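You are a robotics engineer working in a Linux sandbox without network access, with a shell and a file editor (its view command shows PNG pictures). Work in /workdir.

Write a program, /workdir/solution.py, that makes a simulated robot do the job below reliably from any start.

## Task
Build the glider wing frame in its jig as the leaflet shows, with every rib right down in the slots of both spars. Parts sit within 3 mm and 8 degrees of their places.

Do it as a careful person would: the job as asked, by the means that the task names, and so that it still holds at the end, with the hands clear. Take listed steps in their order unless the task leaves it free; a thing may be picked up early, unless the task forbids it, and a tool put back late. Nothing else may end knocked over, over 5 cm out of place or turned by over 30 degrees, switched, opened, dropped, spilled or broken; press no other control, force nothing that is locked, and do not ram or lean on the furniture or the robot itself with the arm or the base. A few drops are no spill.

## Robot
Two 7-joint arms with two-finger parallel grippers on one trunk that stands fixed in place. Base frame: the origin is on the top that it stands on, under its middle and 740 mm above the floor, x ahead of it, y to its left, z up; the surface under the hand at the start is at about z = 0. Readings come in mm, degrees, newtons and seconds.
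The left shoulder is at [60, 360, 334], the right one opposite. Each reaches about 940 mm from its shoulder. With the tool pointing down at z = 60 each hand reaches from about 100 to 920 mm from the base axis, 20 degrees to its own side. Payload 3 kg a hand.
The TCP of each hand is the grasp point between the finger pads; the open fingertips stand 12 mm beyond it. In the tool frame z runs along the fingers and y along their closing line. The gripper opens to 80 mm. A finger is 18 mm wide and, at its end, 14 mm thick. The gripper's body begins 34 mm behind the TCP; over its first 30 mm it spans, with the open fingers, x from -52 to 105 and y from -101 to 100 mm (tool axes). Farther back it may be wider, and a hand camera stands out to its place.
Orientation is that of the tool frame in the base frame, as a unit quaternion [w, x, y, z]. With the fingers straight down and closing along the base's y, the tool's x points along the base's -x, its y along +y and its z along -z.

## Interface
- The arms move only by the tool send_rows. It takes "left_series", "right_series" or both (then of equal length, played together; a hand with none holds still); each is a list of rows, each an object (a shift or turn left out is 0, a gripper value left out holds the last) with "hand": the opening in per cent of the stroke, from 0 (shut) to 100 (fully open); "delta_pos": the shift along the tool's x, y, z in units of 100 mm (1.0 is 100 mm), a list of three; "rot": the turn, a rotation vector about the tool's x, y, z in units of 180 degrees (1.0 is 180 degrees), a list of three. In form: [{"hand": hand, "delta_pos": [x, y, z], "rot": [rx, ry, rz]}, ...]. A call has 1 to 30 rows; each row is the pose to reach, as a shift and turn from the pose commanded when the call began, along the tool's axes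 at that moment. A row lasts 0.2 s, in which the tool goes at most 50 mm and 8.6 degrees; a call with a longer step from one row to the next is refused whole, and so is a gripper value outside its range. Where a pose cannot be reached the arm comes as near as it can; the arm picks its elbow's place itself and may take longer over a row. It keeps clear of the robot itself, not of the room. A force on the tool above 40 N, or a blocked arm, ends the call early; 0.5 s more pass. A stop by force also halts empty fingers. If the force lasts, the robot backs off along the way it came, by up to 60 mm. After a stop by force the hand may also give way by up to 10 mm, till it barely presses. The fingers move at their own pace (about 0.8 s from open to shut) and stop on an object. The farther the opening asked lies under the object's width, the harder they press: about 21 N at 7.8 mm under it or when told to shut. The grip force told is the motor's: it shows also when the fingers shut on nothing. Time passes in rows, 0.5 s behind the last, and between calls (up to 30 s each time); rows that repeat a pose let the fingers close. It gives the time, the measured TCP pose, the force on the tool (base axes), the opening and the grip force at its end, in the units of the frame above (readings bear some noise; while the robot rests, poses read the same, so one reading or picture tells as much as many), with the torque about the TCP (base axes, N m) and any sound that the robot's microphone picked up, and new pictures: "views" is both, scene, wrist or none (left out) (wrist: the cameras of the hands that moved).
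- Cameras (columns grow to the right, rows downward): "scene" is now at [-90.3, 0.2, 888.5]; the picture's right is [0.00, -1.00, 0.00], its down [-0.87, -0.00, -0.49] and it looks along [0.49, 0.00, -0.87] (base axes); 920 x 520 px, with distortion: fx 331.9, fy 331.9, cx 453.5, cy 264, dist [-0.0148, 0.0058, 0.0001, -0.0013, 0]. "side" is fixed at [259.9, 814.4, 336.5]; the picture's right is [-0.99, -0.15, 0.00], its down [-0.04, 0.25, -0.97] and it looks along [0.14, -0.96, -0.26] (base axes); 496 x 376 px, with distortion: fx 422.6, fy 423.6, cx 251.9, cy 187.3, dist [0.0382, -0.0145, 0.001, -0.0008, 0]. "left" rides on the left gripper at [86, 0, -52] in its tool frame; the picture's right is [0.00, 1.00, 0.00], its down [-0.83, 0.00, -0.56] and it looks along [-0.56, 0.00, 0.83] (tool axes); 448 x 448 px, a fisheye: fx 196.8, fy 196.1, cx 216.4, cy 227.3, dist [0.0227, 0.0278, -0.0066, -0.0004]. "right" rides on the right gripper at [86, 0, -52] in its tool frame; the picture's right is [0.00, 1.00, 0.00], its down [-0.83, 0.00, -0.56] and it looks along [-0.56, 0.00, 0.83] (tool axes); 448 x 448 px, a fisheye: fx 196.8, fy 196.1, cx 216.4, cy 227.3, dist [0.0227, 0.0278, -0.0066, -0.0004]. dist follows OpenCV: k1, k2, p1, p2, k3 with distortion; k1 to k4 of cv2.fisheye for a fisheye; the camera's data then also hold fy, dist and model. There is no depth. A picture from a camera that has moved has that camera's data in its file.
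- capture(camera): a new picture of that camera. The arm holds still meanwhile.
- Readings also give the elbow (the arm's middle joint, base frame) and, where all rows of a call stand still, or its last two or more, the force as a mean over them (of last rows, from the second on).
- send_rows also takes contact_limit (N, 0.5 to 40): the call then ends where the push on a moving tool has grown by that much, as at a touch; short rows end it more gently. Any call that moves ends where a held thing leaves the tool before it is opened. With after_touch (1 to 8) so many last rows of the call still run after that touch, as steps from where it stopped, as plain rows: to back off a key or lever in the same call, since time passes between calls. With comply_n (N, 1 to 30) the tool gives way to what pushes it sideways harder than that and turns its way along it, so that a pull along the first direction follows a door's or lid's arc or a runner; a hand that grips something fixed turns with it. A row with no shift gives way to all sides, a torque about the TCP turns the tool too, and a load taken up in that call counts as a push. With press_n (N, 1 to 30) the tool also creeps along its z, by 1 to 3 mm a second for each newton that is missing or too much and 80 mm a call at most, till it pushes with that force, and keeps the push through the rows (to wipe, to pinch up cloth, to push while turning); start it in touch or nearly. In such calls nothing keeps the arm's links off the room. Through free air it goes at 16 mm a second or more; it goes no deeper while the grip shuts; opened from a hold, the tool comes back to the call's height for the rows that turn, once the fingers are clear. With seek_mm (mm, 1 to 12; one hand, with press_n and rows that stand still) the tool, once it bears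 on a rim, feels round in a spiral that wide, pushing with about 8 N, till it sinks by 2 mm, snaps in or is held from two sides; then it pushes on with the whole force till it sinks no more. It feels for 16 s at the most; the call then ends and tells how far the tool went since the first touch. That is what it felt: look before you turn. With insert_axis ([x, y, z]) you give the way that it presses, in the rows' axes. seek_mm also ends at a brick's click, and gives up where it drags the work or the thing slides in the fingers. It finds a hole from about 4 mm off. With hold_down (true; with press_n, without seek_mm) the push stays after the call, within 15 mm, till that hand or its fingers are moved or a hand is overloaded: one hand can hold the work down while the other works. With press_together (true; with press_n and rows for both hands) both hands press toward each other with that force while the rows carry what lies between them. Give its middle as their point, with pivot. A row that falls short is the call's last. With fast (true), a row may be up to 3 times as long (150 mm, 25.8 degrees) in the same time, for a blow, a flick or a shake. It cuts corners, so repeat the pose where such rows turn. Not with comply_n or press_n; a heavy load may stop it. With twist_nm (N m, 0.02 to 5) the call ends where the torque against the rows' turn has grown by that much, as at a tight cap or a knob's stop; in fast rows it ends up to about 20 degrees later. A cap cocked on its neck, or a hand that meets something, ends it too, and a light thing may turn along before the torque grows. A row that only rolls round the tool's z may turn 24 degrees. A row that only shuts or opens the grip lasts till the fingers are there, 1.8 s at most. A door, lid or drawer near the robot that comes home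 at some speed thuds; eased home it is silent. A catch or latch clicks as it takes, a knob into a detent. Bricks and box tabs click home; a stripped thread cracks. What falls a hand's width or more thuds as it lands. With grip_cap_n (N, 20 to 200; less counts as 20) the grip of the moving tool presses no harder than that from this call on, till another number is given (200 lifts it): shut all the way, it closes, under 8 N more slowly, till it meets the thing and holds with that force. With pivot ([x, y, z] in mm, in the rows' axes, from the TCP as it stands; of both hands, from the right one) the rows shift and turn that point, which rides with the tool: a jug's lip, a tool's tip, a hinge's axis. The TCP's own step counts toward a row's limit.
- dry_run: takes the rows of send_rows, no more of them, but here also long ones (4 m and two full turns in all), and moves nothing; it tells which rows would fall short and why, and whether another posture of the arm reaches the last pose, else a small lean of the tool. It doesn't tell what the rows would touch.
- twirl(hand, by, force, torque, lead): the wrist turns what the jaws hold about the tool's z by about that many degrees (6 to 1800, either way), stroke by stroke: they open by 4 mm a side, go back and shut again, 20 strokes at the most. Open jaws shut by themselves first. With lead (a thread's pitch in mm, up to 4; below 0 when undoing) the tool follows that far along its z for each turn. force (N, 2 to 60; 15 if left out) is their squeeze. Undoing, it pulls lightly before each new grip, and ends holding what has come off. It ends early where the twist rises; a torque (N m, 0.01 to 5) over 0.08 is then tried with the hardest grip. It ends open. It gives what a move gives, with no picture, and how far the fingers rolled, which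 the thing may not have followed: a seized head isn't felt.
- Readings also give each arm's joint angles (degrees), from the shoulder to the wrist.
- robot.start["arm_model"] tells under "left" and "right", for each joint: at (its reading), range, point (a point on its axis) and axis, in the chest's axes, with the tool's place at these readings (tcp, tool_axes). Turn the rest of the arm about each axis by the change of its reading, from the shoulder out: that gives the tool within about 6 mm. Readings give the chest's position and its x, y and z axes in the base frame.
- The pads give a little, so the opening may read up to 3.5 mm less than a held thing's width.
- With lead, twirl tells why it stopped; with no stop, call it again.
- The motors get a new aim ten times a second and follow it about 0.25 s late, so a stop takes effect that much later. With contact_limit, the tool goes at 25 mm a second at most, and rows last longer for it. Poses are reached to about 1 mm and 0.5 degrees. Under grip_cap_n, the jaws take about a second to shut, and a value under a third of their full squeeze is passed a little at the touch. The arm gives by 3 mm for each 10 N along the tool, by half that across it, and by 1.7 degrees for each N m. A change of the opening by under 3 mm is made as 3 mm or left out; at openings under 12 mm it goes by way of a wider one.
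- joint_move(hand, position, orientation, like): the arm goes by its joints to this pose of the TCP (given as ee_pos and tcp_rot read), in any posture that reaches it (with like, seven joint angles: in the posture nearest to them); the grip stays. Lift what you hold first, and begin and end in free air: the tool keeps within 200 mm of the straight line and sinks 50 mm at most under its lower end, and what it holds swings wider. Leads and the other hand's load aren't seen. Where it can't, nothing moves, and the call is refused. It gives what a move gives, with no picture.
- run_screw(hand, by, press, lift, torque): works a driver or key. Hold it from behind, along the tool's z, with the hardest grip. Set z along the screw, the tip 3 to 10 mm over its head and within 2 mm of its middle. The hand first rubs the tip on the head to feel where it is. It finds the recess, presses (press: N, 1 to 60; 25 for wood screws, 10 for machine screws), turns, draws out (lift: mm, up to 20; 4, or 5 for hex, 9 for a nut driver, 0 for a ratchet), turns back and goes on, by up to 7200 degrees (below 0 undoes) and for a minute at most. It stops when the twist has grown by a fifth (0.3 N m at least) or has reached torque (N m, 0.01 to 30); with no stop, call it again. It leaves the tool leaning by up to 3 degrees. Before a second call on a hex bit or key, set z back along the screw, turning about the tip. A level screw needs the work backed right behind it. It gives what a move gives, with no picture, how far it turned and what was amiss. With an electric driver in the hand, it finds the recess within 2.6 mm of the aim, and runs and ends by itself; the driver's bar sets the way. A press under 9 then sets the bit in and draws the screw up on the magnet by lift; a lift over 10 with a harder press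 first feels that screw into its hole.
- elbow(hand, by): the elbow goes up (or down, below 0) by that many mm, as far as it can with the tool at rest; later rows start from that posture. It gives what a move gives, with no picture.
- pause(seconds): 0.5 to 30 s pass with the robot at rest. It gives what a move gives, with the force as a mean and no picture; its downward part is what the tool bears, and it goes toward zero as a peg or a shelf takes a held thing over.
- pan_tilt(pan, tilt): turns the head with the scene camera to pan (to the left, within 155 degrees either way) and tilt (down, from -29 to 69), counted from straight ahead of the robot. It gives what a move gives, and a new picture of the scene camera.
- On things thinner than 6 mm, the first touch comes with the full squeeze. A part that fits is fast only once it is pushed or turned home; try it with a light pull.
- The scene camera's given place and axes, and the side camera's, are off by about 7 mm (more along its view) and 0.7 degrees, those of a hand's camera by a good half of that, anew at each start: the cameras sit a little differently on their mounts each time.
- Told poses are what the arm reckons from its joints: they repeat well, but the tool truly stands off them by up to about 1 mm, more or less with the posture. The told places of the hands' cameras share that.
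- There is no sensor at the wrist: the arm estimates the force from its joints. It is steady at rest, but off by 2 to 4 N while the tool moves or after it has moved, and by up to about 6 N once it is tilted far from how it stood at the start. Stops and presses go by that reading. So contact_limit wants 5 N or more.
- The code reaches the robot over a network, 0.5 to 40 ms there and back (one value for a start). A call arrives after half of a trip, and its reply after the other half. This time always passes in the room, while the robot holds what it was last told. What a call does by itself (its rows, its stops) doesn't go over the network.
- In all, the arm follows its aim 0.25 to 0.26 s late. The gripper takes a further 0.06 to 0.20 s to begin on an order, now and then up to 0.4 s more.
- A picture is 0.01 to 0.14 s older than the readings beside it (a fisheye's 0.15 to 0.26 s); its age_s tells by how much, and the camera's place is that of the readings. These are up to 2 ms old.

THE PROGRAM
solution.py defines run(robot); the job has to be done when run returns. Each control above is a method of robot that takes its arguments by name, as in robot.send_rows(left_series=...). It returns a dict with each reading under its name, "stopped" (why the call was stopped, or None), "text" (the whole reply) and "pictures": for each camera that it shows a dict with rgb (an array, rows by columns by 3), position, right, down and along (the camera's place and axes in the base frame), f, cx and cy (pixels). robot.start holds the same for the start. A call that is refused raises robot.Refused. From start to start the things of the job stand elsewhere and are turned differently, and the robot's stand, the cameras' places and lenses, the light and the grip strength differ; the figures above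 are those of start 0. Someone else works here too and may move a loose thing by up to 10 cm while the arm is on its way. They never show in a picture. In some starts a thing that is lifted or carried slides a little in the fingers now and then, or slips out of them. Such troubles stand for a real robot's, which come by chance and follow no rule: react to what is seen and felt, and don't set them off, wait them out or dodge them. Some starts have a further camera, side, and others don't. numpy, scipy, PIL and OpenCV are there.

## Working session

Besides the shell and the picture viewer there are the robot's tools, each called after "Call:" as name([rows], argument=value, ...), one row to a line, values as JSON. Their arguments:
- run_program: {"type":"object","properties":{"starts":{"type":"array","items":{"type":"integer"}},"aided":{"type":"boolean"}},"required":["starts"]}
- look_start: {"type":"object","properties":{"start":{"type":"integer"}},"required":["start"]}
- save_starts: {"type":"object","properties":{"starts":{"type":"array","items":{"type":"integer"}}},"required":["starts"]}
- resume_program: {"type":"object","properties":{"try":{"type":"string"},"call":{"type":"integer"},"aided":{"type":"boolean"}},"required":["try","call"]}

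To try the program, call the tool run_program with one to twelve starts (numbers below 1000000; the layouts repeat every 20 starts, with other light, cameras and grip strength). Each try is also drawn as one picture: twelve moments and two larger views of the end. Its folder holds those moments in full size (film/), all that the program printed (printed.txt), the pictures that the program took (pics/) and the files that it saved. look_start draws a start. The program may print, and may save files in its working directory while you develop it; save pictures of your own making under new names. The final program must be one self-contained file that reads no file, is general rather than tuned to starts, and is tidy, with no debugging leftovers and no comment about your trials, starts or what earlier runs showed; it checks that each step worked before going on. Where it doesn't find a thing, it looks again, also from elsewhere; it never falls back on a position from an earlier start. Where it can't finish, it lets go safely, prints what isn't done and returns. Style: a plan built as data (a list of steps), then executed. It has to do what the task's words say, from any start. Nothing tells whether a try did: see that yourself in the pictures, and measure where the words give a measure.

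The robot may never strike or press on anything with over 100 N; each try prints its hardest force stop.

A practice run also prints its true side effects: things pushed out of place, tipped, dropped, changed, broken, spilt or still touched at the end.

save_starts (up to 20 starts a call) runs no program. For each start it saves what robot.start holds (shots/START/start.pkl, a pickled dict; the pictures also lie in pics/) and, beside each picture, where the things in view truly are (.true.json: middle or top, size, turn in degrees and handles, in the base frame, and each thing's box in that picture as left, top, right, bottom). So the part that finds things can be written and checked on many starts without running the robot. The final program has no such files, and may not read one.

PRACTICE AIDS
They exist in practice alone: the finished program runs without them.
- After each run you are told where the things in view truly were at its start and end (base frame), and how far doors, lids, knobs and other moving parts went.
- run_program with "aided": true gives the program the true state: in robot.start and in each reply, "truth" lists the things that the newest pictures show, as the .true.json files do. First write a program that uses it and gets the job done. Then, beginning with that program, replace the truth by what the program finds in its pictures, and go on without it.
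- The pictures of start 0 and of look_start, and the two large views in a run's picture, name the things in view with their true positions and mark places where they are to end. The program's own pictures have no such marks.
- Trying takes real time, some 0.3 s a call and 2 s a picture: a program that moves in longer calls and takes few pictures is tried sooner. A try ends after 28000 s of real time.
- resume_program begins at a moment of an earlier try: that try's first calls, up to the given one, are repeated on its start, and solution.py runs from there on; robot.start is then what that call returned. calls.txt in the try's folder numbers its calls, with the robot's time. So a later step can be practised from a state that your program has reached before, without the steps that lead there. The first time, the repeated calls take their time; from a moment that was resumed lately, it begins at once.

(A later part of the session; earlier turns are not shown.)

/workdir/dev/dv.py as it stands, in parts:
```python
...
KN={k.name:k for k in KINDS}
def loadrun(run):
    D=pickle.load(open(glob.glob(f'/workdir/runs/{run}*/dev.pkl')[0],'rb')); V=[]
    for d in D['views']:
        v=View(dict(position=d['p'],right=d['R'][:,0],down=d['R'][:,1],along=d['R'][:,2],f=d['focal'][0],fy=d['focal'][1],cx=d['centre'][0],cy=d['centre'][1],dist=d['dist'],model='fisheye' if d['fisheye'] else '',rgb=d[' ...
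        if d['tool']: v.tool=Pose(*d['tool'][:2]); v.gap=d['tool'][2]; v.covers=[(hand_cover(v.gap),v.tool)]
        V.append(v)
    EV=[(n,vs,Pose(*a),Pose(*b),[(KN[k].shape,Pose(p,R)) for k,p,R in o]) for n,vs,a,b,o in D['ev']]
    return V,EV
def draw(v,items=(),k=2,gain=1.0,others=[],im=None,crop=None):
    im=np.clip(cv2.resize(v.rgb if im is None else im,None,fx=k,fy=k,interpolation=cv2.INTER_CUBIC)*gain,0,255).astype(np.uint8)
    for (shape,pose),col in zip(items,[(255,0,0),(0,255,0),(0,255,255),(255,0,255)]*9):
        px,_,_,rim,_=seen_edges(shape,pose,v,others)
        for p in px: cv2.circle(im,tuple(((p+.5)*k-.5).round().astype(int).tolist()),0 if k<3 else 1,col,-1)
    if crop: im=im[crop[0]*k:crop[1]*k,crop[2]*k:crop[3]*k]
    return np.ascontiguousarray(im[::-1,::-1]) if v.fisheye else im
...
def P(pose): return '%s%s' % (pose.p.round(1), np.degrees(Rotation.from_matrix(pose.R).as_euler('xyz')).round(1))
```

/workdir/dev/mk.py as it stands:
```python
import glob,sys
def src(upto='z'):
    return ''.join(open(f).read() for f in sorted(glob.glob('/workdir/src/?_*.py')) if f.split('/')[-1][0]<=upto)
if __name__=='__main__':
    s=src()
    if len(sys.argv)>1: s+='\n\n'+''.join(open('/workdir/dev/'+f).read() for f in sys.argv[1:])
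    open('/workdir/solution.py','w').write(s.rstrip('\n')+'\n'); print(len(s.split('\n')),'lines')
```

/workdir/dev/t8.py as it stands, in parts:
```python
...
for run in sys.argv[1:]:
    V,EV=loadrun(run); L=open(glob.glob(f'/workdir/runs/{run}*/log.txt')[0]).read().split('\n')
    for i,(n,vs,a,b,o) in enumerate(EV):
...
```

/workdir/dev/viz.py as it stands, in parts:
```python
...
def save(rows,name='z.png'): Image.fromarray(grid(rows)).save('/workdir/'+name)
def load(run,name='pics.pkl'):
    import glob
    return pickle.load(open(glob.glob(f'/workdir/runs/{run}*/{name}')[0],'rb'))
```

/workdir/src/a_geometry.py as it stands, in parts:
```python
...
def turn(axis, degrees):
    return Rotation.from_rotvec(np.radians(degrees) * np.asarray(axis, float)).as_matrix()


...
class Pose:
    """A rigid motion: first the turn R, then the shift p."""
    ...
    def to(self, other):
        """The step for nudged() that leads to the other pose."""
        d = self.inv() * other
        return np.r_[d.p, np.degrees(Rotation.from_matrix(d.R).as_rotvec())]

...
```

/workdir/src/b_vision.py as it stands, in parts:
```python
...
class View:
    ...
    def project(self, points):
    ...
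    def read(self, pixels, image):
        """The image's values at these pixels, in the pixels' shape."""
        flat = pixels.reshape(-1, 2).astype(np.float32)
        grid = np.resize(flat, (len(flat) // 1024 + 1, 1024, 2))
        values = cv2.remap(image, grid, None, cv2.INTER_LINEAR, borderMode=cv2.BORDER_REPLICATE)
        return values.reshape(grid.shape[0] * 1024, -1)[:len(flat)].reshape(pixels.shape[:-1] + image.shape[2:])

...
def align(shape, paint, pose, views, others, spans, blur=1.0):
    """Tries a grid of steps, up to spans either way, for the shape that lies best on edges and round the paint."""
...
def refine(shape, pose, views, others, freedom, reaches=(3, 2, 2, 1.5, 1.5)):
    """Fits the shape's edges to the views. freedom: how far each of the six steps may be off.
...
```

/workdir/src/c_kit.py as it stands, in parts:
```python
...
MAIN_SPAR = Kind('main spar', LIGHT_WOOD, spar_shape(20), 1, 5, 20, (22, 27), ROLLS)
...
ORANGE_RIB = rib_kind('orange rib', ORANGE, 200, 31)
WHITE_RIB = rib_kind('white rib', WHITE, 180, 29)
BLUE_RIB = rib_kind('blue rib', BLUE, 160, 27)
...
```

```bash
cd /workdir/dev; sed -i "s#runs/{run}\*/#runs/{run}/#" t8.py; sed -i "s#glob.glob(f'/workdir/runs/{run}\*/dev.pkl')\[0\]#sorted(glob.glob(f'/workdir/runs/{run}*/dev.pkl'))[0]#" dv.py; python t8.py 036_start1 036_start12 036_start14 036_start19 2>&1 | sed 's/03._start//'
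```

```text
1 y  -29 jig x 254.5 joined 255.4 spar 255.3 tilt 0.4 sh 0.86 | d -0.0 rib [254.6 -84.7  36.4][ 0.  -6.1  0. ] 6.0(-0.36)
1 y   31 jig x 254.5 joined 255.0 spar 255.0 tilt 0.2 sh 0.81 | d -0.0 rib [254.4 -24.9  36. ][-0.1 -5.8  0.1] 4.2(-0.43)
1 y  -90 jig x 254.5 joined 255.4 spar 255.4 tilt 0.4 sh 0.85 | d 0.0 rib [ 255.1 -145.2   35.8][ 0.1 -5.8  0.4] 5.7(0.16)
1 y   90 jig x 254.5 joined 255.5 spar 255.5 tilt 0.6 sh 0.88 | d -0.0 rib [255.3  34.3  37.7][-0.3 -5.  -0.2] 10.2(0.09) 9.7(0.89) 9.7(-0.31) 9.5(0.49) 9.7(0.59) 4.7(2.09)
1 y -150 jig x 254.5 joined 255.5 spar 255.5 tilt 0.5 sh 0.83 | d -0.1 rib [ 254.3 -204.1   38. ][ 0.  -6.2 -0.3] 9.0(0.35) 5.8(0.25)
1 y  151 jig x 254.6 joined 255.3 spar 255.3 tilt 0.6 sh 0.80 | d 0.0 rib [254.8  95.3  36. ][-0.2 -6.1  0.3] 9.7(0.45) 9.3(1.15) 9.2(-0.95) 9.1(0.25) 9.0(0.15) 5.4(1.35)
12 y  -29 jig x 254.9 joined 254.8 spar 254.8 tilt 0.1 sh 0.84 | d -0.0 rib [254.  -84.6  37.3][-0.5 -5.9 -0.4] 5.6(0.64)
12 y   30 jig x 255.0 joined 255.1 spar 255.0 tilt 0.3 sh 0.83 | d -0.1 rib [254.9 -24.4  36.6][-0.4 -5.9  0.2] 3.5(0.43)
12 y  -90 jig x 254.8 joined 255.3 spar 255.3 tilt 0.0 sh 0.83 | d -0.0 rib [ 255.1 -144.6   36.5][-0.1 -5.8 -0.4] 6.0(-0.1)
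12 y   90 jig x 255.2 joined 255.9 spar 255.8 tilt 0.8 sh 0.84 | d -0.1 rib [255.6  35.3  37.4][-0.1 -6.2 -0.1] 4.3(0.11)
12 y -149 jig x 254.6 joined 255.5 spar 256.1 tilt 0.9 sh 0.86 | d 0.6 rib [ 254.5 -204.6   36.7][ 0.2 -6.1 -0. ] 6.0(0.14)
12 y  150 jig x 255.3 joined 256.6 spar 256.7 tilt 0.7 sh 0.88 | d 0.1 rib [252.8  95.2  40. ][-0.  -2.1 -0.1] 12.7(0.47) 12.5(1.17) 12.5(-0.63) 12.6(0.47) 12.5(0.38) 12.2(1.57) 11.7(-0.03)
12 y  151 jig x 255.3 joined 256.2 spar 256.3 tilt -0.1 sh 0.11 | d 0.0 rib [254.5  95.5  37.3][-0.  -3.4  0. ] 10.7(0.83) 10.7(2.03) 10.9(0.13) 10.9(0.83) 10.9(0.94) 10.7(2.63) 10.5(-0.47)
12 y  150 jig x 255.3 joined 255.7 spar 255.8 tilt -0.0 sh 0.18 | d 0.1 rib [255.5  95.1  36.7][-0.1 -5.   0. ] 10.2(0.96) 10.3(2.16) 10.3(0.16) 10.3(0.86) 10.3(0.77) 5.8(1.56)
14 y  -29 jig x 254.6 joined 255.1 spar 255.1 tilt 0.0 sh 0.89 | d -0.0 rib [ 255.3 -134.4   37. ][ 0.1 -6.4 -0.2] 5.9(0.16)
14 y   31 jig x 254.7 joined 255.0 spar 255.0 tilt 0.1 sh 0.77 | d -0.0 rib [255.9 -74.6  37.6][ 0.2 -5.9 -0.2] 6.0(0.33)
14 y  -90 jig x 254.4 joined 255.8 spar 255.7 tilt 1.0 sh 0.88 | d -0.1 rib [ 254.6 -194.7   36.4][ 0.  -6.3  0. ] 5.4(0.08)
14 y   90 jig x 254.9 joined 255.6 spar 255.6 tilt 0.8 sh 0.82 | d 0.0 rib [253.  -15.5  36.7][ 0.1  0.8 -0.4] 5.6(-0.54)
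14 y -149 jig x 254.3 joined 256.1 spar 256.3 tilt 0.9 sh 0.87 | d 0.1 rib [ 254.1 -254.6   35.9][ 0.1 -6.2 -0.2] 5.3(0.24)
14 y  150 jig x 255.0 joined 255.4 spar 255.5 tilt 0.7 sh 0.90 | d 0.1 rib [250.8  44.7  36.8][ 0.   0.5 -0.3] 5.9(-1.04)
19 y  -29 jig x 254.1 joined 254.3 spar 254.3 tilt -0.1 sh 0.77 | d 0.0 rib [253.7 -84.6  36.1][-0.  -5.6 -0.6] 8.8(0.58) 8.7(1.48) 6.0(0.08)
19 y   30 jig x 254.5 joined 254.9 spar 254.9 tilt 0.4 sh 0.85 | d -0.0 rib [255.2 -24.9  36.8][ 0.4 -6.3 -0.6] 11.2(0.19) 11.2(0.99) 11.2(-1.01) 11.4(0.48) 11.2(0.6) 11.1(2.09) 11.2(-1.81)
19 y   30 jig x 254.5 joined 254.8 spar 255.1 tilt -0.4 sh 0.23 | d 0.3 rib [255.8 -25.5  36.5][ 0.  -4.8 -0.7] 4.7(-0.3)
19 y  -90 jig x 253.7 joined 254.7 spar 254.7 tilt 0.1 sh 0.77 | d 0.0 rib [ 252.7 -144.7   37. ][-0.  -5.8 -0.4] 5.7(0.02)
19 y   91 jig x 254.8 joined 255.4 spar 255.6 tilt 0.7 sh 0.88 | d 0.2 rib [254.9  34.5  36.6][ 0.3 -6.3 -0.6] 10.1(0.6) 9.9(1.3) 9.9(-0.8) 9.6(0.19) 9.8(0.51) 9.7(1.7) 9.8(-1.5)
19 y   90 jig x 254.8 joined 254.7 spar 254.7 tilt -0.1 sh 0.12 | d -0.0 rib [254.3  34.6  37.1][-0.  -5.9 -0.6] 10.0(0.26) 9.8(1.36) 10.0(-0.24) 10.0(0.75) 9.8(0.67) 10.0(2.26) 9.7(-1.44)
19 y   91 jig x 254.8 joined 254.7 spar 254.8 tilt -0.2 sh 0.18 | d 0.0 rib [255.9  35.4  37.7][ 0.1 -3.9 -0.7] 10.6(0.83) 10.6(2.33) 10.6(0.13) 10.6(0.72) 10.7(0.74) 5.4(1.73)
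19 y -150 jig x 253.3 joined 255.2 spar 255.3 tilt 0.4 sh 0.80 | d 0.2 rib [ 253.6 -205.1   37.2][ 0.1 -6.3 -0.5] 8.1(0.65) 5.2(0.55)
19 y  151 jig x 255.2 joined 255.0 spar 255.3 tilt 0.4 sh 0.87 | d 0.3 rib [255.8  95.   37.4][ 0.1 -6.  -0.7] 9.7(0.06) 5.8(0.66)
```

```bash
cd /workdir/dev; cat > t9.py <<'EOF'
from dv import *
V,EV=loadrun('037_start19')
for e in EV: print(e[0],e[1],P(e[3]))
ims=[]
for vi in (2,3):
    es=[e for e in EV if e[1]==[vi]]
    rib=[e for e in es if e[0]=='white rib'][0]
    sp=[e for e in es if e[0] in('main spar','frame')][0]
    pose=sp[3] if sp[0]=='main spar' else sp[3]*Pose((0,0,0),turn(Z,90))
    ims.append(draw(V[vi],[(WHITE_RIB.shape,rib[3]),(MAIN_SPAR.shape,pose)],k=4,crop=(150,400,100,330),gain=1.2))
save([ims])
EOF
python t9.py
```

```text
white rib [0] [ 313.8 -308.2   10. ][ 0.1  0.  -2.9]
white rib [0] [ 377.3 -316.2    4.1][  0.  -0. 180.]
white rib [0] [ 333.1 -310.1    7.8][-0.1 -0.  -0.8]
white rib [0] [ 395.2 -309.2    1.3][  -0.     0.  -176.5]
white rib [0] [ 403.1 -308.7    1.7][   0.    -0.  -171.5]
white rib [0] [ 343.  -314.6   -0.2][-0.   0.   2.9]
white rib [1] [ 333.1 -311.     7.8][-0.  -0.  -0.9]
white rib [2] [255.1  34.8  36.7][ 0.  -6.  -0.4]
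white rib [2] [250.1  35.   39.4][ -0.1 -13.   -0.1]
frame [2] [254.4 -56.4   9.5][ 0.   0.  -0.6]
white rib [3] [256.   33.5  31.8][ 0.1 -6.2 -0.6]
main spar [3] [254.4 -55.4   9. ][ 2.  -0.  89.3]
white rib [4] [255.8  33.5  28.6][ 0.1 -6.4 -0.7]
main spar [4] [254.2 -55.    9. ][ 1.5 -0.1 89.3]
white rib [5] [256.4  33.6  27.8][ 0.3 -6.6 -0.7]
main spar [5] [254.3 -54.8   9. ][ 2.  -0.1 89.4]
white rib [6] [256.4  33.9  26.9][ 0.3 -6.7 -0.7]
main spar [6] [254.4 -54.8   9. ][ 1.1 -0.1 89.3]
white rib [7] [256.6  34.   23.6][ 0.2 -6.9 -0.8]
main spar [7] [254.2 -55.    9. ][ 0.9 -0.1 89.4]
white rib [8] [256.5  34.   21.5][ 0.1 -7.  -0.9]
main spar [8] [254.2 -55.1   9. ][ 0.4 -0.1 89.4]
white rib [9] [256.6  34.1  19.8][ 0.2 -7.  -0.9]
main spar [9] [254.3 -55.1   9. ][ 0.4 -0.1 89.3]
white rib [10] [256.8  34.5  18.5][ 0.2 -7.1 -0.9]
main spar [10] [254.3 -55.3   9. ][-0.3 -0.1 89.3]
```

View /workdir/z.png

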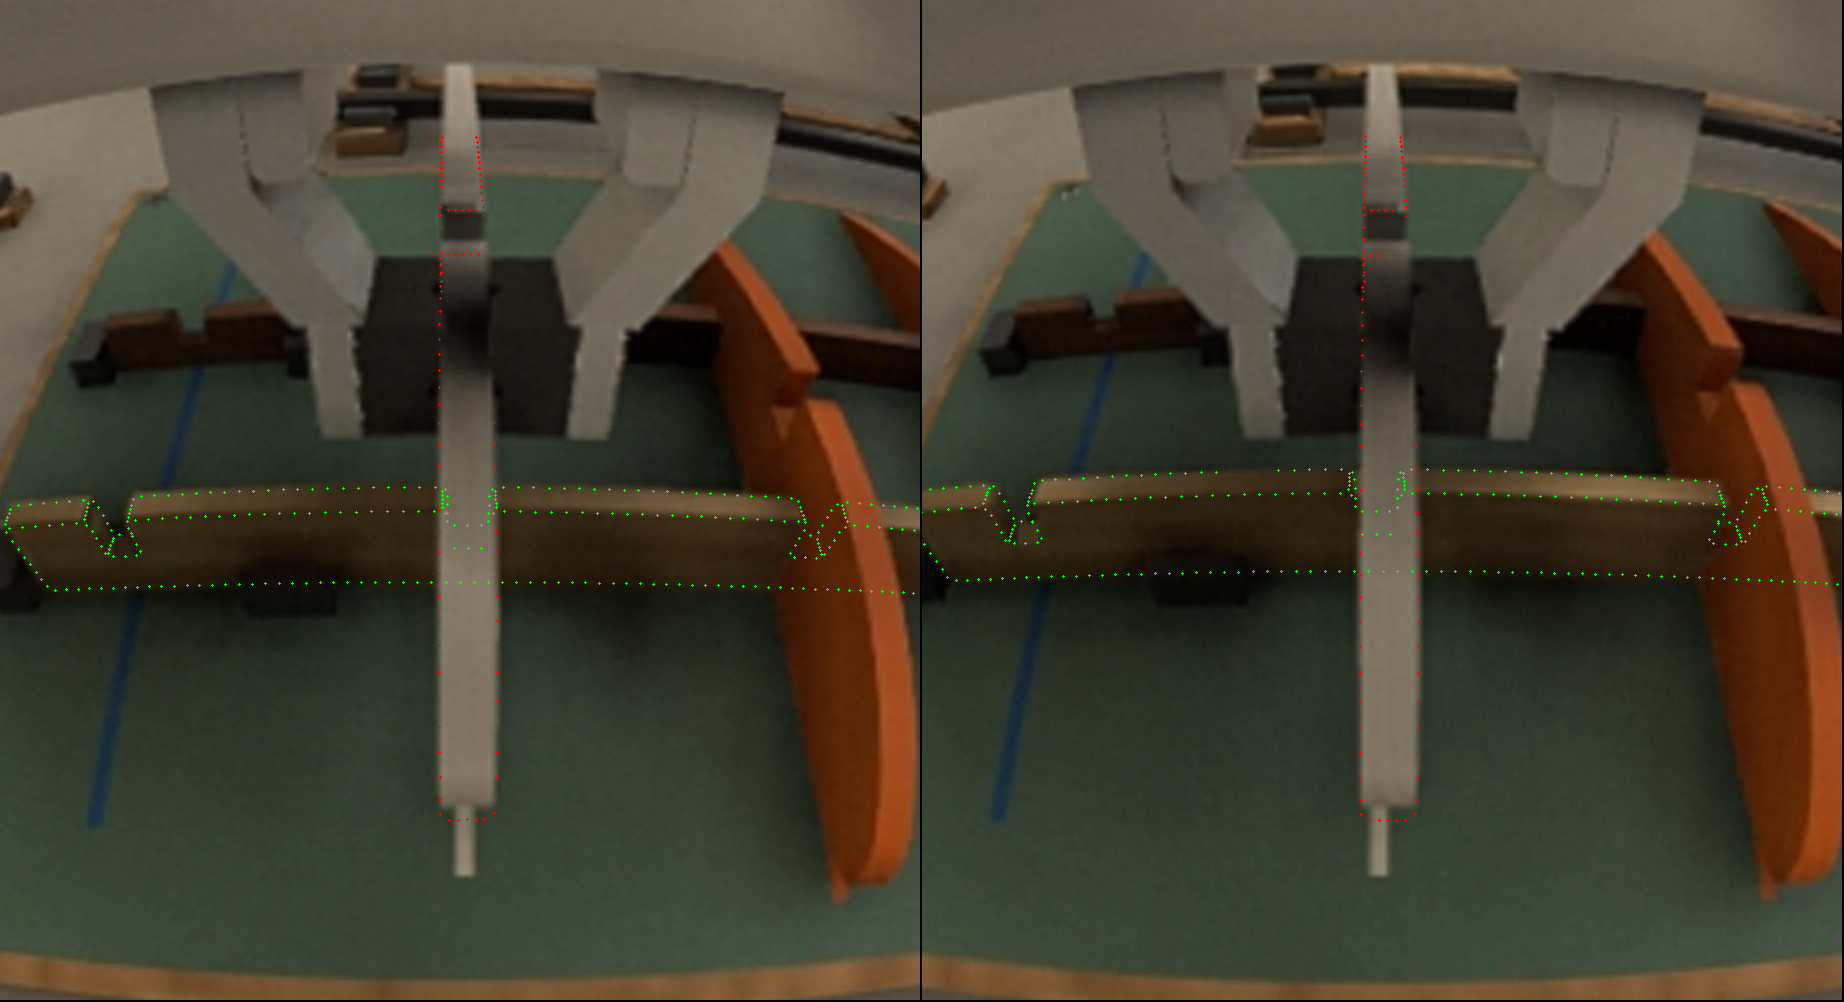

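```bash
cd /workdir/dev; cat > t9.py <<'EOF'
from dv import *
V,EV=loadrun('037_start19')
e=EV[2]; print(P(V[0].tool), P(V[0].pose))
px=V[0].project(e[3](WHITE_RIB.shape.points)); lo=(px.min(0)-15).astype(int).clip(0); hi=(px.max(0)+15).astype(int)
a=draw(V[0],[(WHITE_RIB.shape,e[3])],k=5,crop=(lo[1],hi[1],lo[0],hi[0]),gain=1.2)
e=EV[6]
px=V[1].project(e[3](WHITE_RIB.shape.points)); lo=(px.min(0)-25).astype(int).clip(0); hi=(px.max(0)+25).astype(int)
b=draw(V[1],[(WHITE_RIB.shape,e[3])],k=5,crop=(lo[1],hi[1],lo[0],hi[0]),gain=1.2)
save([[a,b]])
EOF
python t9.py
```

```text
[ 346.  -166.1   95.5][-179.9  -14.1  -92.9] [ 340.7 -235.6  162.7][160.2   0.1 176.5]
```

View /workdir/z.png

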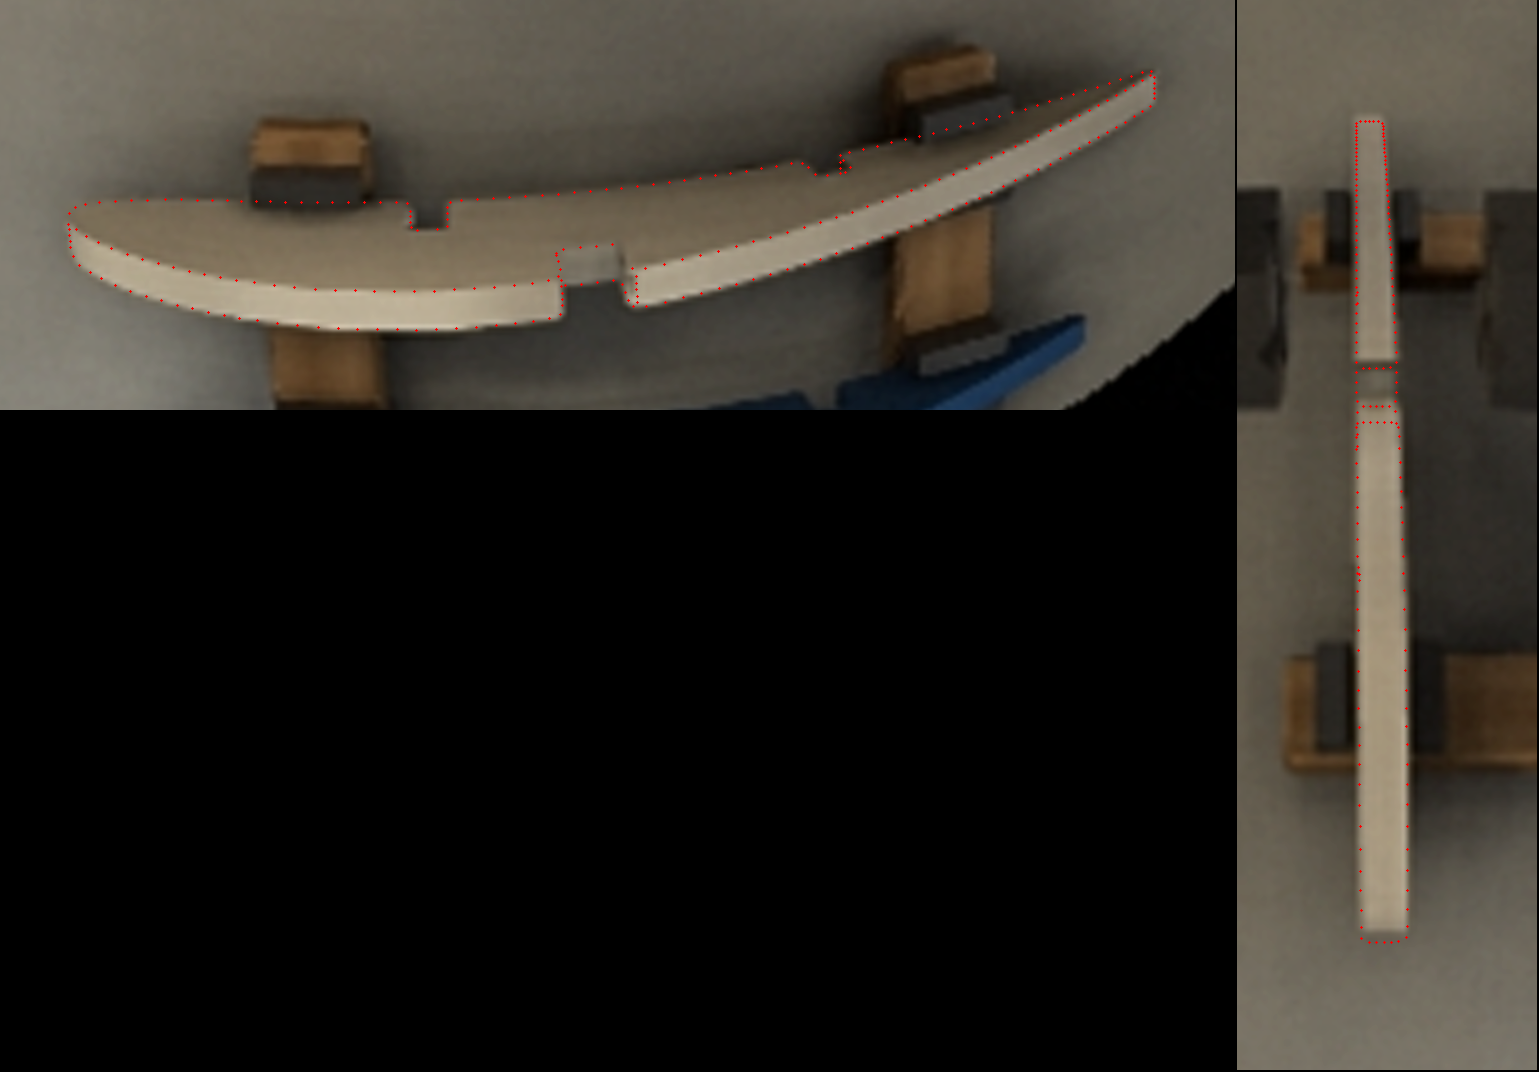

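```bash
cd /workdir/dev; cat > t9.py <<'EOF'
from dv import *
ims=[]
for run in ('036_start14','036_start12'):
    V,EV=loadrun(run); row=[]
    for i,(n,vs,a,b,o) in enumerate(EV):
        if n=='frame' and o and o[0][0] in (ORANGE_RIB.shape,WHITE_RIB.shape,BLUE_RIB.shape):
            v=V[vs[0]]; v.covers=[]
            row.append(draw(v,[o[0],(o[0][0],EV[i-2][2])],k=4,crop=(165,405,190,245),gain=1.2))
    ims+=row[:6] if run[-1]=='4' else row[4:7]
save([ims])
EOF
python t9.py
```

```text
(no output)
```

View /workdir/z.png

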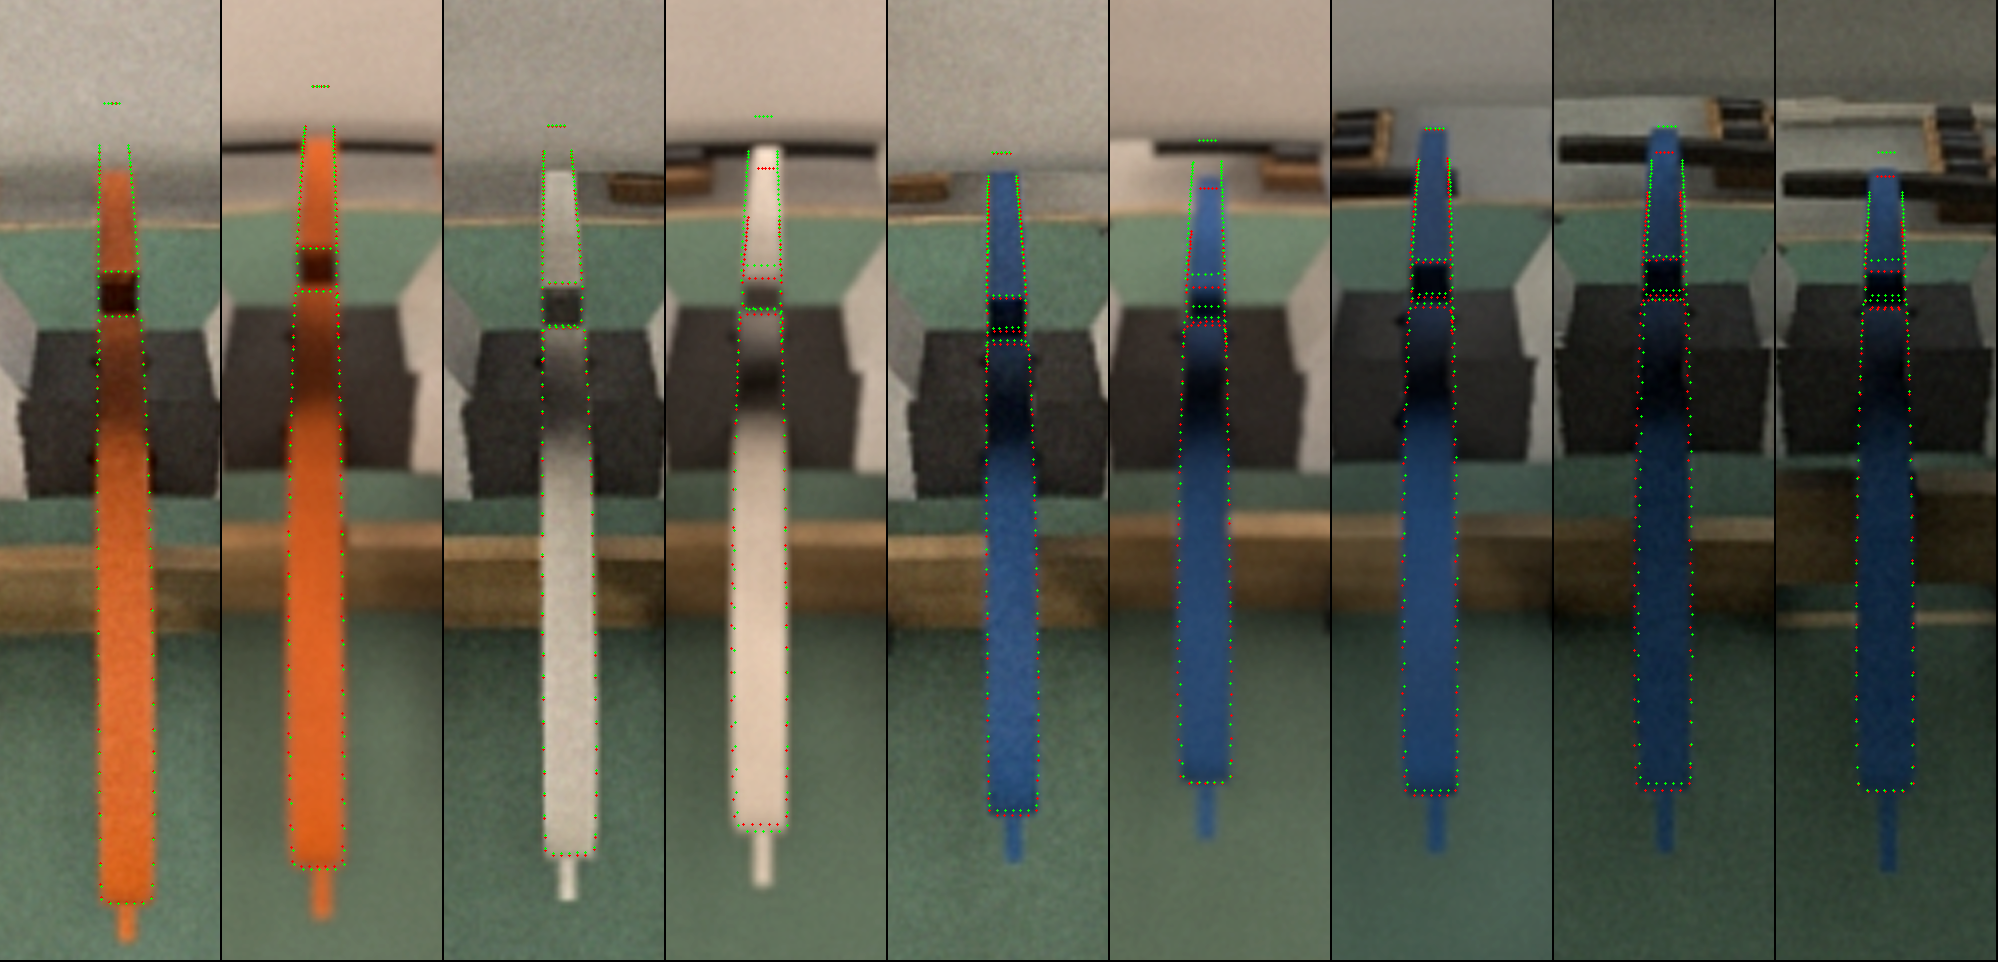

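```bash
cd /workdir; python - <<'EOF'
import json,glob
f=sorted(glob.glob('shots/14/pics/*.true.json'))[0]
d=json.load(open(f)); print([t for t in (d if isinstance(d,list) else d.get('things',d)) if 'rib' in str(t)][:1])
EOF
grep -n "STEP" runs/036_start14/log.txt | cut -c1-120; grep -n "STEP" runs/036_start12/log.txt | tail -5; grep -n "STEP" runs/035_start8/log.txt | cut -c1-120 | tail -12; grep -A14 "STEP carbon" runs/036_start12/log.txt | cut -c1-200;  grep -A22 "STEP right orange" runs/036_start14/log.txt | cut -c1-200 | head -24
```

```text
[{'name': 'wing rib', 'centre': [367.0, 240.0, 22.0], 'size': [6.0, 160.0, 27.0], 'yaw': -90.0, 'tilt': 0, 'foot_top_z': [8.0, 35.0], 'box': [279, 3, 354, 114]}]
1:   0.0 STEP find the jig call 0 cpu 1
3:   1.2 STEP draw the hands back call 1 cpu 1
4:   5.0 STEP find the leaflet call 3 cpu 1
6:   6.1 STEP calibrate the left hand's camera call 4 cpu 2
9:  26.7 STEP calibrate the right hand's camera call 14 cpu 3
12:  44.9 STEP calibrate the head's camera call 23 cpu 3
15:  45.9 STEP measure where the leaflet stands call 24 cpu 4
17:  47.3 STEP find the parts call 25 cpu 5
25:  49.8 STEP rear spar into the jig call 26 cpu 8
39:  88.9 STEP main spar into the jig call 51 cpu 11
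53: 130.7 STEP right orange rib into both spars call 77 cpu 14
72: 156.8 STEP right orange rib into both spars call 91 cpu 20
92: 232.8 STEP left orange rib into both spars call 146 cpu 23
111: 306.2 STEP right white rib into both spars call 198 cpu 26
131: 384.0 STEP left white rib into both spars call 255 cpu 29
150: 457.4 STEP right blue rib into both spars call 309 cpu 32
169: 533.4 STEP left blue rib into both spars call 364 cpu 35
188: 608.2 STEP every rib right down call 417 cpu 38
201: 758.2 STEP carbon tube into the notches call 543 cpu 39
218: 814.5 STEP servo saddle astride the rear spar call 578 cpu 42
243: 870.6 STEP hands clear call 612 cpu 47
149: 502.2 STEP left blue rib into both spars call 348 cpu 29
267: 691.2 STEP every rib right down call 524 cpu 33
280: 838.3 STEP carbon tube into the notches call 648 cpu 33
299: 908.7 STEP servo saddle astride the rear spar call 690 cpu 37
328:1007.1 STEP hands clear call 770 cpu 40
39:  92.2 STEP main spar into the jig call 51 cpu 11
58: 145.1 STEP right orange rib into both spars call 81 cpu 18
77: 221.6 STEP left orange rib into both spars call 136 cpu 22
96: 295.7 STEP right white rib into both spars call 187 cpu 26
117: 383.8 STEP left white rib into both spars call 255 cpu 30
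139: 470.5 STEP right blue rib into both spars call 322 cpu 34
178: 605.7 STEP left blue rib into both spars call 423 cpu 37
240: 746.5 STEP every rib right down call 549 cpu 41
262: 906.6 STEP carbon tube into the notches call 680 cpu 42
279: 930.7 STEP carbon tube into the notches call 691 cpu 45
293: 969.7 STEP servo saddle astride the rear spar call 717 cpu 49
332:1043.6 STEP hands clear call 761 cpu 57
 838.3 STEP carbon tube into the notches call 648 cpu 33
 844.9     refine carbon tube v [38] [433.  -33.7   5.9][-0.  0. 88.] step [-0.01  0.07  0.16 -0.01  0.    0.05] share 0.85
 844.9     refine carbon tube v [38] [433.  -33.6   5.9][-0.  0. 88.] step [-0.29  0.08  0.41 -0.01  0.01  0.02] share 0.86
 844.9     refine carbon tube v [38] [435.4   0.9   3.7][-0. -0. 88.] step [-0.1   0.18  0.07 -0.   -0.   -0.05] share 0.65
 844.9     grasp ('[433.  -33.6  20.9][  0.  -0. -92.]', 14)
 850.3     refine carbon tube v [39] [432.8 -33.6   5.9][-0.  0. 89.] step [-0.   -0.03  0.    0.   -0.    0.53] share 0.70
 850.3     grasp ('[432.8 -33.6  20.9][  0.  -0. -91.]', 14)
 858.0   took carbon tube gap 7.0 slip [ 0.05  0.    0.29  0.   -0.08  0.  ] call 658
 863.0     refine carbon tube v [40] [276.9 -55.4  49.6][ -0.2  -0.1 -90.2] step [ 0.    0.11 -0.   -0.02 -0.04 -0.09] share 0.45
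 863.0     refine carbon tube v [40] [276.8 -55.4  52.8][ -0.2   4.1 -90.1] step [ 0.   -0.    0.01  0.   -0.07  0.04] share 0.50
 863.0     refine frame v [40] [255.5 -55.8   9. ][ 0.   0.  -0.1] step [ 0.54 -0.72 -0.02  0.   -0.    0.01] share 0.88
 863.0   home [277.4 -55.8  42.7][  0.    0.1 -90. ] gap 7.0 call 661
 871.5     press 277,-56 -> -0.8 | 12.3/1 9.0/0 6.2/1 4.0/1 0.8/2 -0.8/6 -0.8/12 -0.5/2 | xy [0.31 0.02]
 878.6     refine carbon tube v [41] [277.4 -63.9  27.9][ 0.1 -0.  89.9] step [-0.07 -0.5  -0.1   0.08 -0.    0.01] share 0.75
 878.6   check carbon tube off -8.8
 130.7 STEP right orange rib into both spars call 77 cpu 14
 137.8     refine orange rib v [18] [335.5 195.1   8.2][-0.1 -0.  -0.1] step [-0.03 -0.46  0.53 -0.07 -0.02 -0.07] share 0.90
 137.8     refine orange rib v [18] [408.3 194.5   7.1][ -0.  -0. 178.] step [ 0.42  0.35  0.51 -0.03 -0.02  0.03] share 0.39
 137.8     refine orange rib v [18] [335.5 195.1   8.2][-0.1 -0.  -0.1] step [ 0.09 -0.24  0.4  -0.07 -0.03 -0.07] share 0.90
 137.8     refine orange rib v [18] [409.1 192.8   8.6][  0.    0.  177.2] step [-0.05  0.6   0.34  0.01  0.01 -0.27] share 0.48
 137.8     refine orange rib v [18] [408.  190.6   6.6][ -0.   -0.  171.1] step [ 0.32  0.51 -0.36 -0.04 -0.   -0.85] share 0.50
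 137.8     refine orange rib v [18] [335.6 195.    8.3][-0.1 -0.  -0.1] step [ 0.   -0.19  0.26 -0.08 -0.03 -0.07] share 0.91
 137.8     grasp ('[335.6 195.   38.3][ 0.  14.  -0.1]', 20)
 144.4     refine orange rib v [19] [335.5 195.1   8.3][-0.  -0.  -0.2] step [-0.03  0.05 -0.01  0.03 -0.   -0.12] share 0.95
 144.4     grasp ('[335.5 195.1  38.3][-0.  14.  -0.2]', 20)
 151.5    !! moved wing rib [375.0, 194.0, 39.0] -90.0 -> [366.0, 195.0, 25.0] -90.0 2
 151.5   took orange rib gap 5.9 slip [ 0.34  0.    0.45  0.   -0.01  0.  ] call 87
 152.0    ## call 88 stopped in row 1 (left hand): the held thing left the tool; the commanded pose is now the measured one ['stopped in row 1 (left hand): the held thing left the tool; the commanded 
 152.0 TROUBLE the orange rib has slipped out of the fingers
 156.8   stock orange rib [(329.0, -444.0, -2), (326.0, 195.0, -2)]
 156.8   stock white rib [(332.0, -357.0, -2), (335.0, 150.0, 2), (-23.0, -278.0, 13), (179.0, -342.0, -45)]
 156.8   stock blue rib [(332.0, 237.0, 2), (329.0, -399.0, -2), (423.0, -397.0, 22)]
 156.8   stock carbon tube [(446.0, -105.0, -90), (824.0, 282.0, 66), (77.0, 24.0, -3), (290.0, -489.0, 87)]
 156.8   stock servo saddle [(599.0, -411.0, -30), (788.0, -396.0, 30), (839.0, -417.0, 3)]
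 156.8 STEP right orange rib into both spars call 91 cpu 20
 163.3     refine orange rib v [20] [328.5 195.4   7.9][-0.1 -0.  -0.6] step [ 0.17 -0.09 -0.09 -0.09 -0.   -0.06] share 0.91
 163.3     refine orange rib v [20] [402.1 193.2   7.6][ -0.   -0.  176.7] step [-0.15  0.5   0.33 -0.04 -0.01 -0.44] share 0.43
 163.3     refine orange rib v [20] [328.5 195.5   7.8][-0.1 -0.  -0.6] step [ 0.06 -0.31  0.43 -0.07 -0.01 -0.07] share 0.91
 163.3     refine orange rib v [20] [413.  202.5  -9.5][ -0.    0.  179.1] step [ 0.06 -0.58  0.01 -0.01  0.    0.25] share 0.39
```

```bash
cd /workdir/dev; cat > t10.py <<'EOF'
from dv import *
import copy
def crosswise(shape):
    s=copy.copy(shape); s.weight=shape.weight*(np.abs(shape.along[:,1])>0.9); return s
for run in sys.argv[1:]:
    V,EV=loadrun(run); L=open(glob.glob(f'/workdir/runs/{run}/log.txt')[0]).read().split('\n')
    for i,(n,vs,a,b,o) in enumerate(EV):
        if n in KN and len(vs)==1 and any('refine %s v [%d]'%(n,vs[0]) in l and 'grasp' in L[j+1] and j+2<len(L) and any('took' in q for q in L[j+2:j+5]) and 'refine' not in L[j+2] for j,l in enumerate(L)) and EV[i-1][1]!=vs:
            k=KN[n]; v=V[vs[0]]
            p=align(crosswise(k.painted),k.paint,b,[v],o+[(k.shape,b)],(4,0,0,0,0,0))
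            q,sh=refine(k.shape,p,[v],o,(1,2,0.1,0.5,0.1,2))
            q2,sh2=refine(crosswise(k.shape),p,[v],o,(1,0,0,0,0,0))
            print(run[4:],n,P(b),'dx align %.1f all %.1f (%.2f) cross %.1f (%.2f)'%(b.to(p)[0],b.to(q)[0],sh,b.to(q2)[0],sh2))
EOF
python t10.py 036_start1 036_start12 036_start14 036_start19 2>&1
```

```text
start1 rear spar [484.9 -55.1   9.8][ 0.1 -0.  89.9] dx align 0.0 all -0.1 (0.84) cross -0.1 (0.79)
start1 main spar [521.1 -54.9   9.9][ -0.1   0.  -90. ] dx align -0.4 all -0.1 (0.82) cross -0.5 (0.62)
start1 orange rib [334.8 244.9   8.1][-0.1 -0.  -0.1] dx align 0.4 all 0.2 (0.97) cross 0.2 (0.80)
start1 orange rib [ 334.2 -400.6    8.4][-0.   0.  -0.3] dx align 0.2 all 0.2 (0.97) cross 0.2 (0.80)
start1 white rib [335.1 199.9   8.3][-0.1 -0.  -0.1] dx align 0.0 all 0.3 (0.94) cross 0.2 (0.72)
start1 white rib [ 333.8 -310.6    7.8][-0.2 -0.  -0.4] dx align 1.0 all 0.9 (0.95) cross 0.9 (0.80)
start1 blue rib [334.8 289.8   8.2][-0. -0.  0.] dx align 0.0 all -0.2 (0.97) cross -0.2 (0.80)
start1 blue rib [ 334.5 -355.4    8.2][ 0.1 -0.  -0.2] dx align 0.0 all -0.1 (0.96) cross -0.1 (0.80)
start12 rear spar [485.  -55.3  10.2][ 0.1 -0.  89.8] dx align 0.8 all 1.0 (0.73) cross 1.0 (0.57)
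start12 main spar [521.4 -55.   10.1][ 0.1  0.1 89.8] dx align 0.4 all 0.2 (0.84) cross 0.2 (0.70)
start12 orange rib [336.8 245.3   8. ][-0.1 -0.  -0.1] dx align -1.6 all -1.6 (0.96) cross -1.6 (0.76)
start12 orange rib [ 335.7 -399.2    7.9][ 0.1 -0.   0.4] dx align -0.4 all -0.6 (0.95) cross -0.6 (0.60)
start12 white rib [335.9 200.    7.8][ 0.1 -0.  -0.2] dx align -0.6 all -0.7 (0.95) cross -0.7 (0.64)
start12 white rib [ 335.9 -309.6    7.7][-0.  -0.   0.3] dx align 0.0 all 0.0 (0.93) cross 0.0 (0.60)
start12 blue rib [336. 290.   8.][-0.   0.  -0.2] dx align -0.8 all -1.0 (0.96) cross -1.0 (0.80)
start12 blue rib [ 335.8 -354.6    8. ][0.  0.  0.3] dx align -0.8 all -0.8 (0.96) cross -0.8 (0.80)
start12 carbon tube [432.8 -33.6   5.9][-0.  0. 89.] dx align 4.0 all 4.0 (0.82) cross 4.0 (0.20)
start12 servo saddle [ 617.3 -382.6    0.5][ -0.1   0.  124.1] dx align 0.4 all 0.1 (0.78) cross 0.0 (0.78)
start14 rear spar [ 484.9 -104.7   10. ][ 0.1 -0.  89.8] dx align 0.0 all 0.0 (0.88) cross 0.0 (0.77)
start14 main spar [ 520.7 -104.9   10. ][ 0.1  0.  89.7] dx align 0.8 all 0.7 (0.81) cross 0.9 (0.62)
start14 orange rib [335.5 195.1   8.3][-0.  -0.  -0.2] dx align -0.6 all -0.7 (0.97) cross -0.7 (0.75)
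start14 orange rib [328.5 195.5   7.9][-0.1 -0.  -0.7] dx align -0.8 all -0.8 (0.97) cross -0.8 (0.70)
start14 orange rib [ 334.8 -450.1    7.8][-0.  -0.  -0.3] dx align 0.6 all 0.5 (0.95) cross 0.5 (0.60)
start14 white rib [335.7 149.9   8.2][ 0.1 -0.  -0.4] dx align 0.0 all -0.2 (0.93) cross -0.1 (0.64)
start14 white rib [ 334.8 -360.1    7.6][-0.1 -0.  -0.4] dx align 1.4 all 1.5 (0.96) cross 1.5 (0.80)
start14 blue rib [335.6 240.2   7.7][-0.  -0.  -0.1] dx align -0.6 all -0.8 (0.94) cross -0.8 (0.68)
start14 blue rib [ 334.9 -405.3    8.3][-0.  -0.  -0.4] dx align 0.0 all 0.0 (0.96) cross 0.0 (0.76)
start14 carbon tube [ 449.  -104.4    9.1][ -0.    0.  -90.2] dx align 0.0 all -0.0 (0.86) cross 0.0 (0.00)
start14 servo saddle [ 513.1 -415.6   -1.1][  0.  -0. 168.] dx align -0.8 all -0.9 (0.75) cross -1.0 (0.72)
start19 rear spar [484.5 -55.5  10. ][ 0.   0.1 89.6] dx align 0.4 all 0.5 (0.71) cross 0.5 (0.62)
start19 main spar [520.2 -55.3  10. ][  0.    0.  -90.5] dx align -0.4 all -0.6 (0.73) cross -0.5 (0.43)
start19 orange rib [335.6 244.7   8.4][-0.  -0.  -0.5] dx align -1.0 all -1.1 (0.95) cross -1.1 (0.75)
start19 orange rib [ 332.9 -401.2    8.5][-0.3 -0.1 -1. ] dx align 1.2 all 1.5 (0.96) cross 1.5 (0.68)
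start19 white rib [335.4 199.9   8.3][ 0.  -0.  -0.4] dx align 3.2 all 3.7 (0.90) cross 3.7 (0.25)
start19 white rib [ 333.  -311.4    8.2][-0.1 -0.  -0.9] dx align 2.0 all 1.7 (0.95) cross 1.7 (0.64)
start19 blue rib [335.5 289.9   7.5][-0.1 -0.  -0.5] dx align -1.0 all -1.0 (0.89) cross -1.1 (0.52)
start19 blue rib [ 333.8 -355.9    8.7][-0.1  0.  -0.9] dx align 0.6 all 0.5 (0.99) cross 0.5 (1.00)
start19 carbon tube [448.3 -55.4   9.5][ -0.   -0.  -90.4] dx align 0.0 all -0.0 (0.74) cross 0.0 (0.00)
start19 servo saddle [ 627.4 -279.1   -1.1][-0.1  0.  11.4] dx align 1.8 all 2.1 (0.58) cross 2.1 (0.49)
```

```bash
cd /workdir/dev; cat > t9.py <<'EOF'
from dv import *
ims=[]
for run in ('036_start19','036_start12','036_start1'):
    V,EV=loadrun(run)
    for i,(n,vs,a,b,o) in enumerate(EV):
        if n in('white rib','blue rib') and EV[i-1][0]==n and EV[i-1][1]!=vs and EV[i+1][1]!=vs:
            v=V[vs[0]]
            ims.append(draw(v,[(KN[n].shape,b)],k=5,crop=(135,335,200,235),gain=1.0))
save([ims[:11]])
EOF
python t9.py
```

```text
(no output)
```

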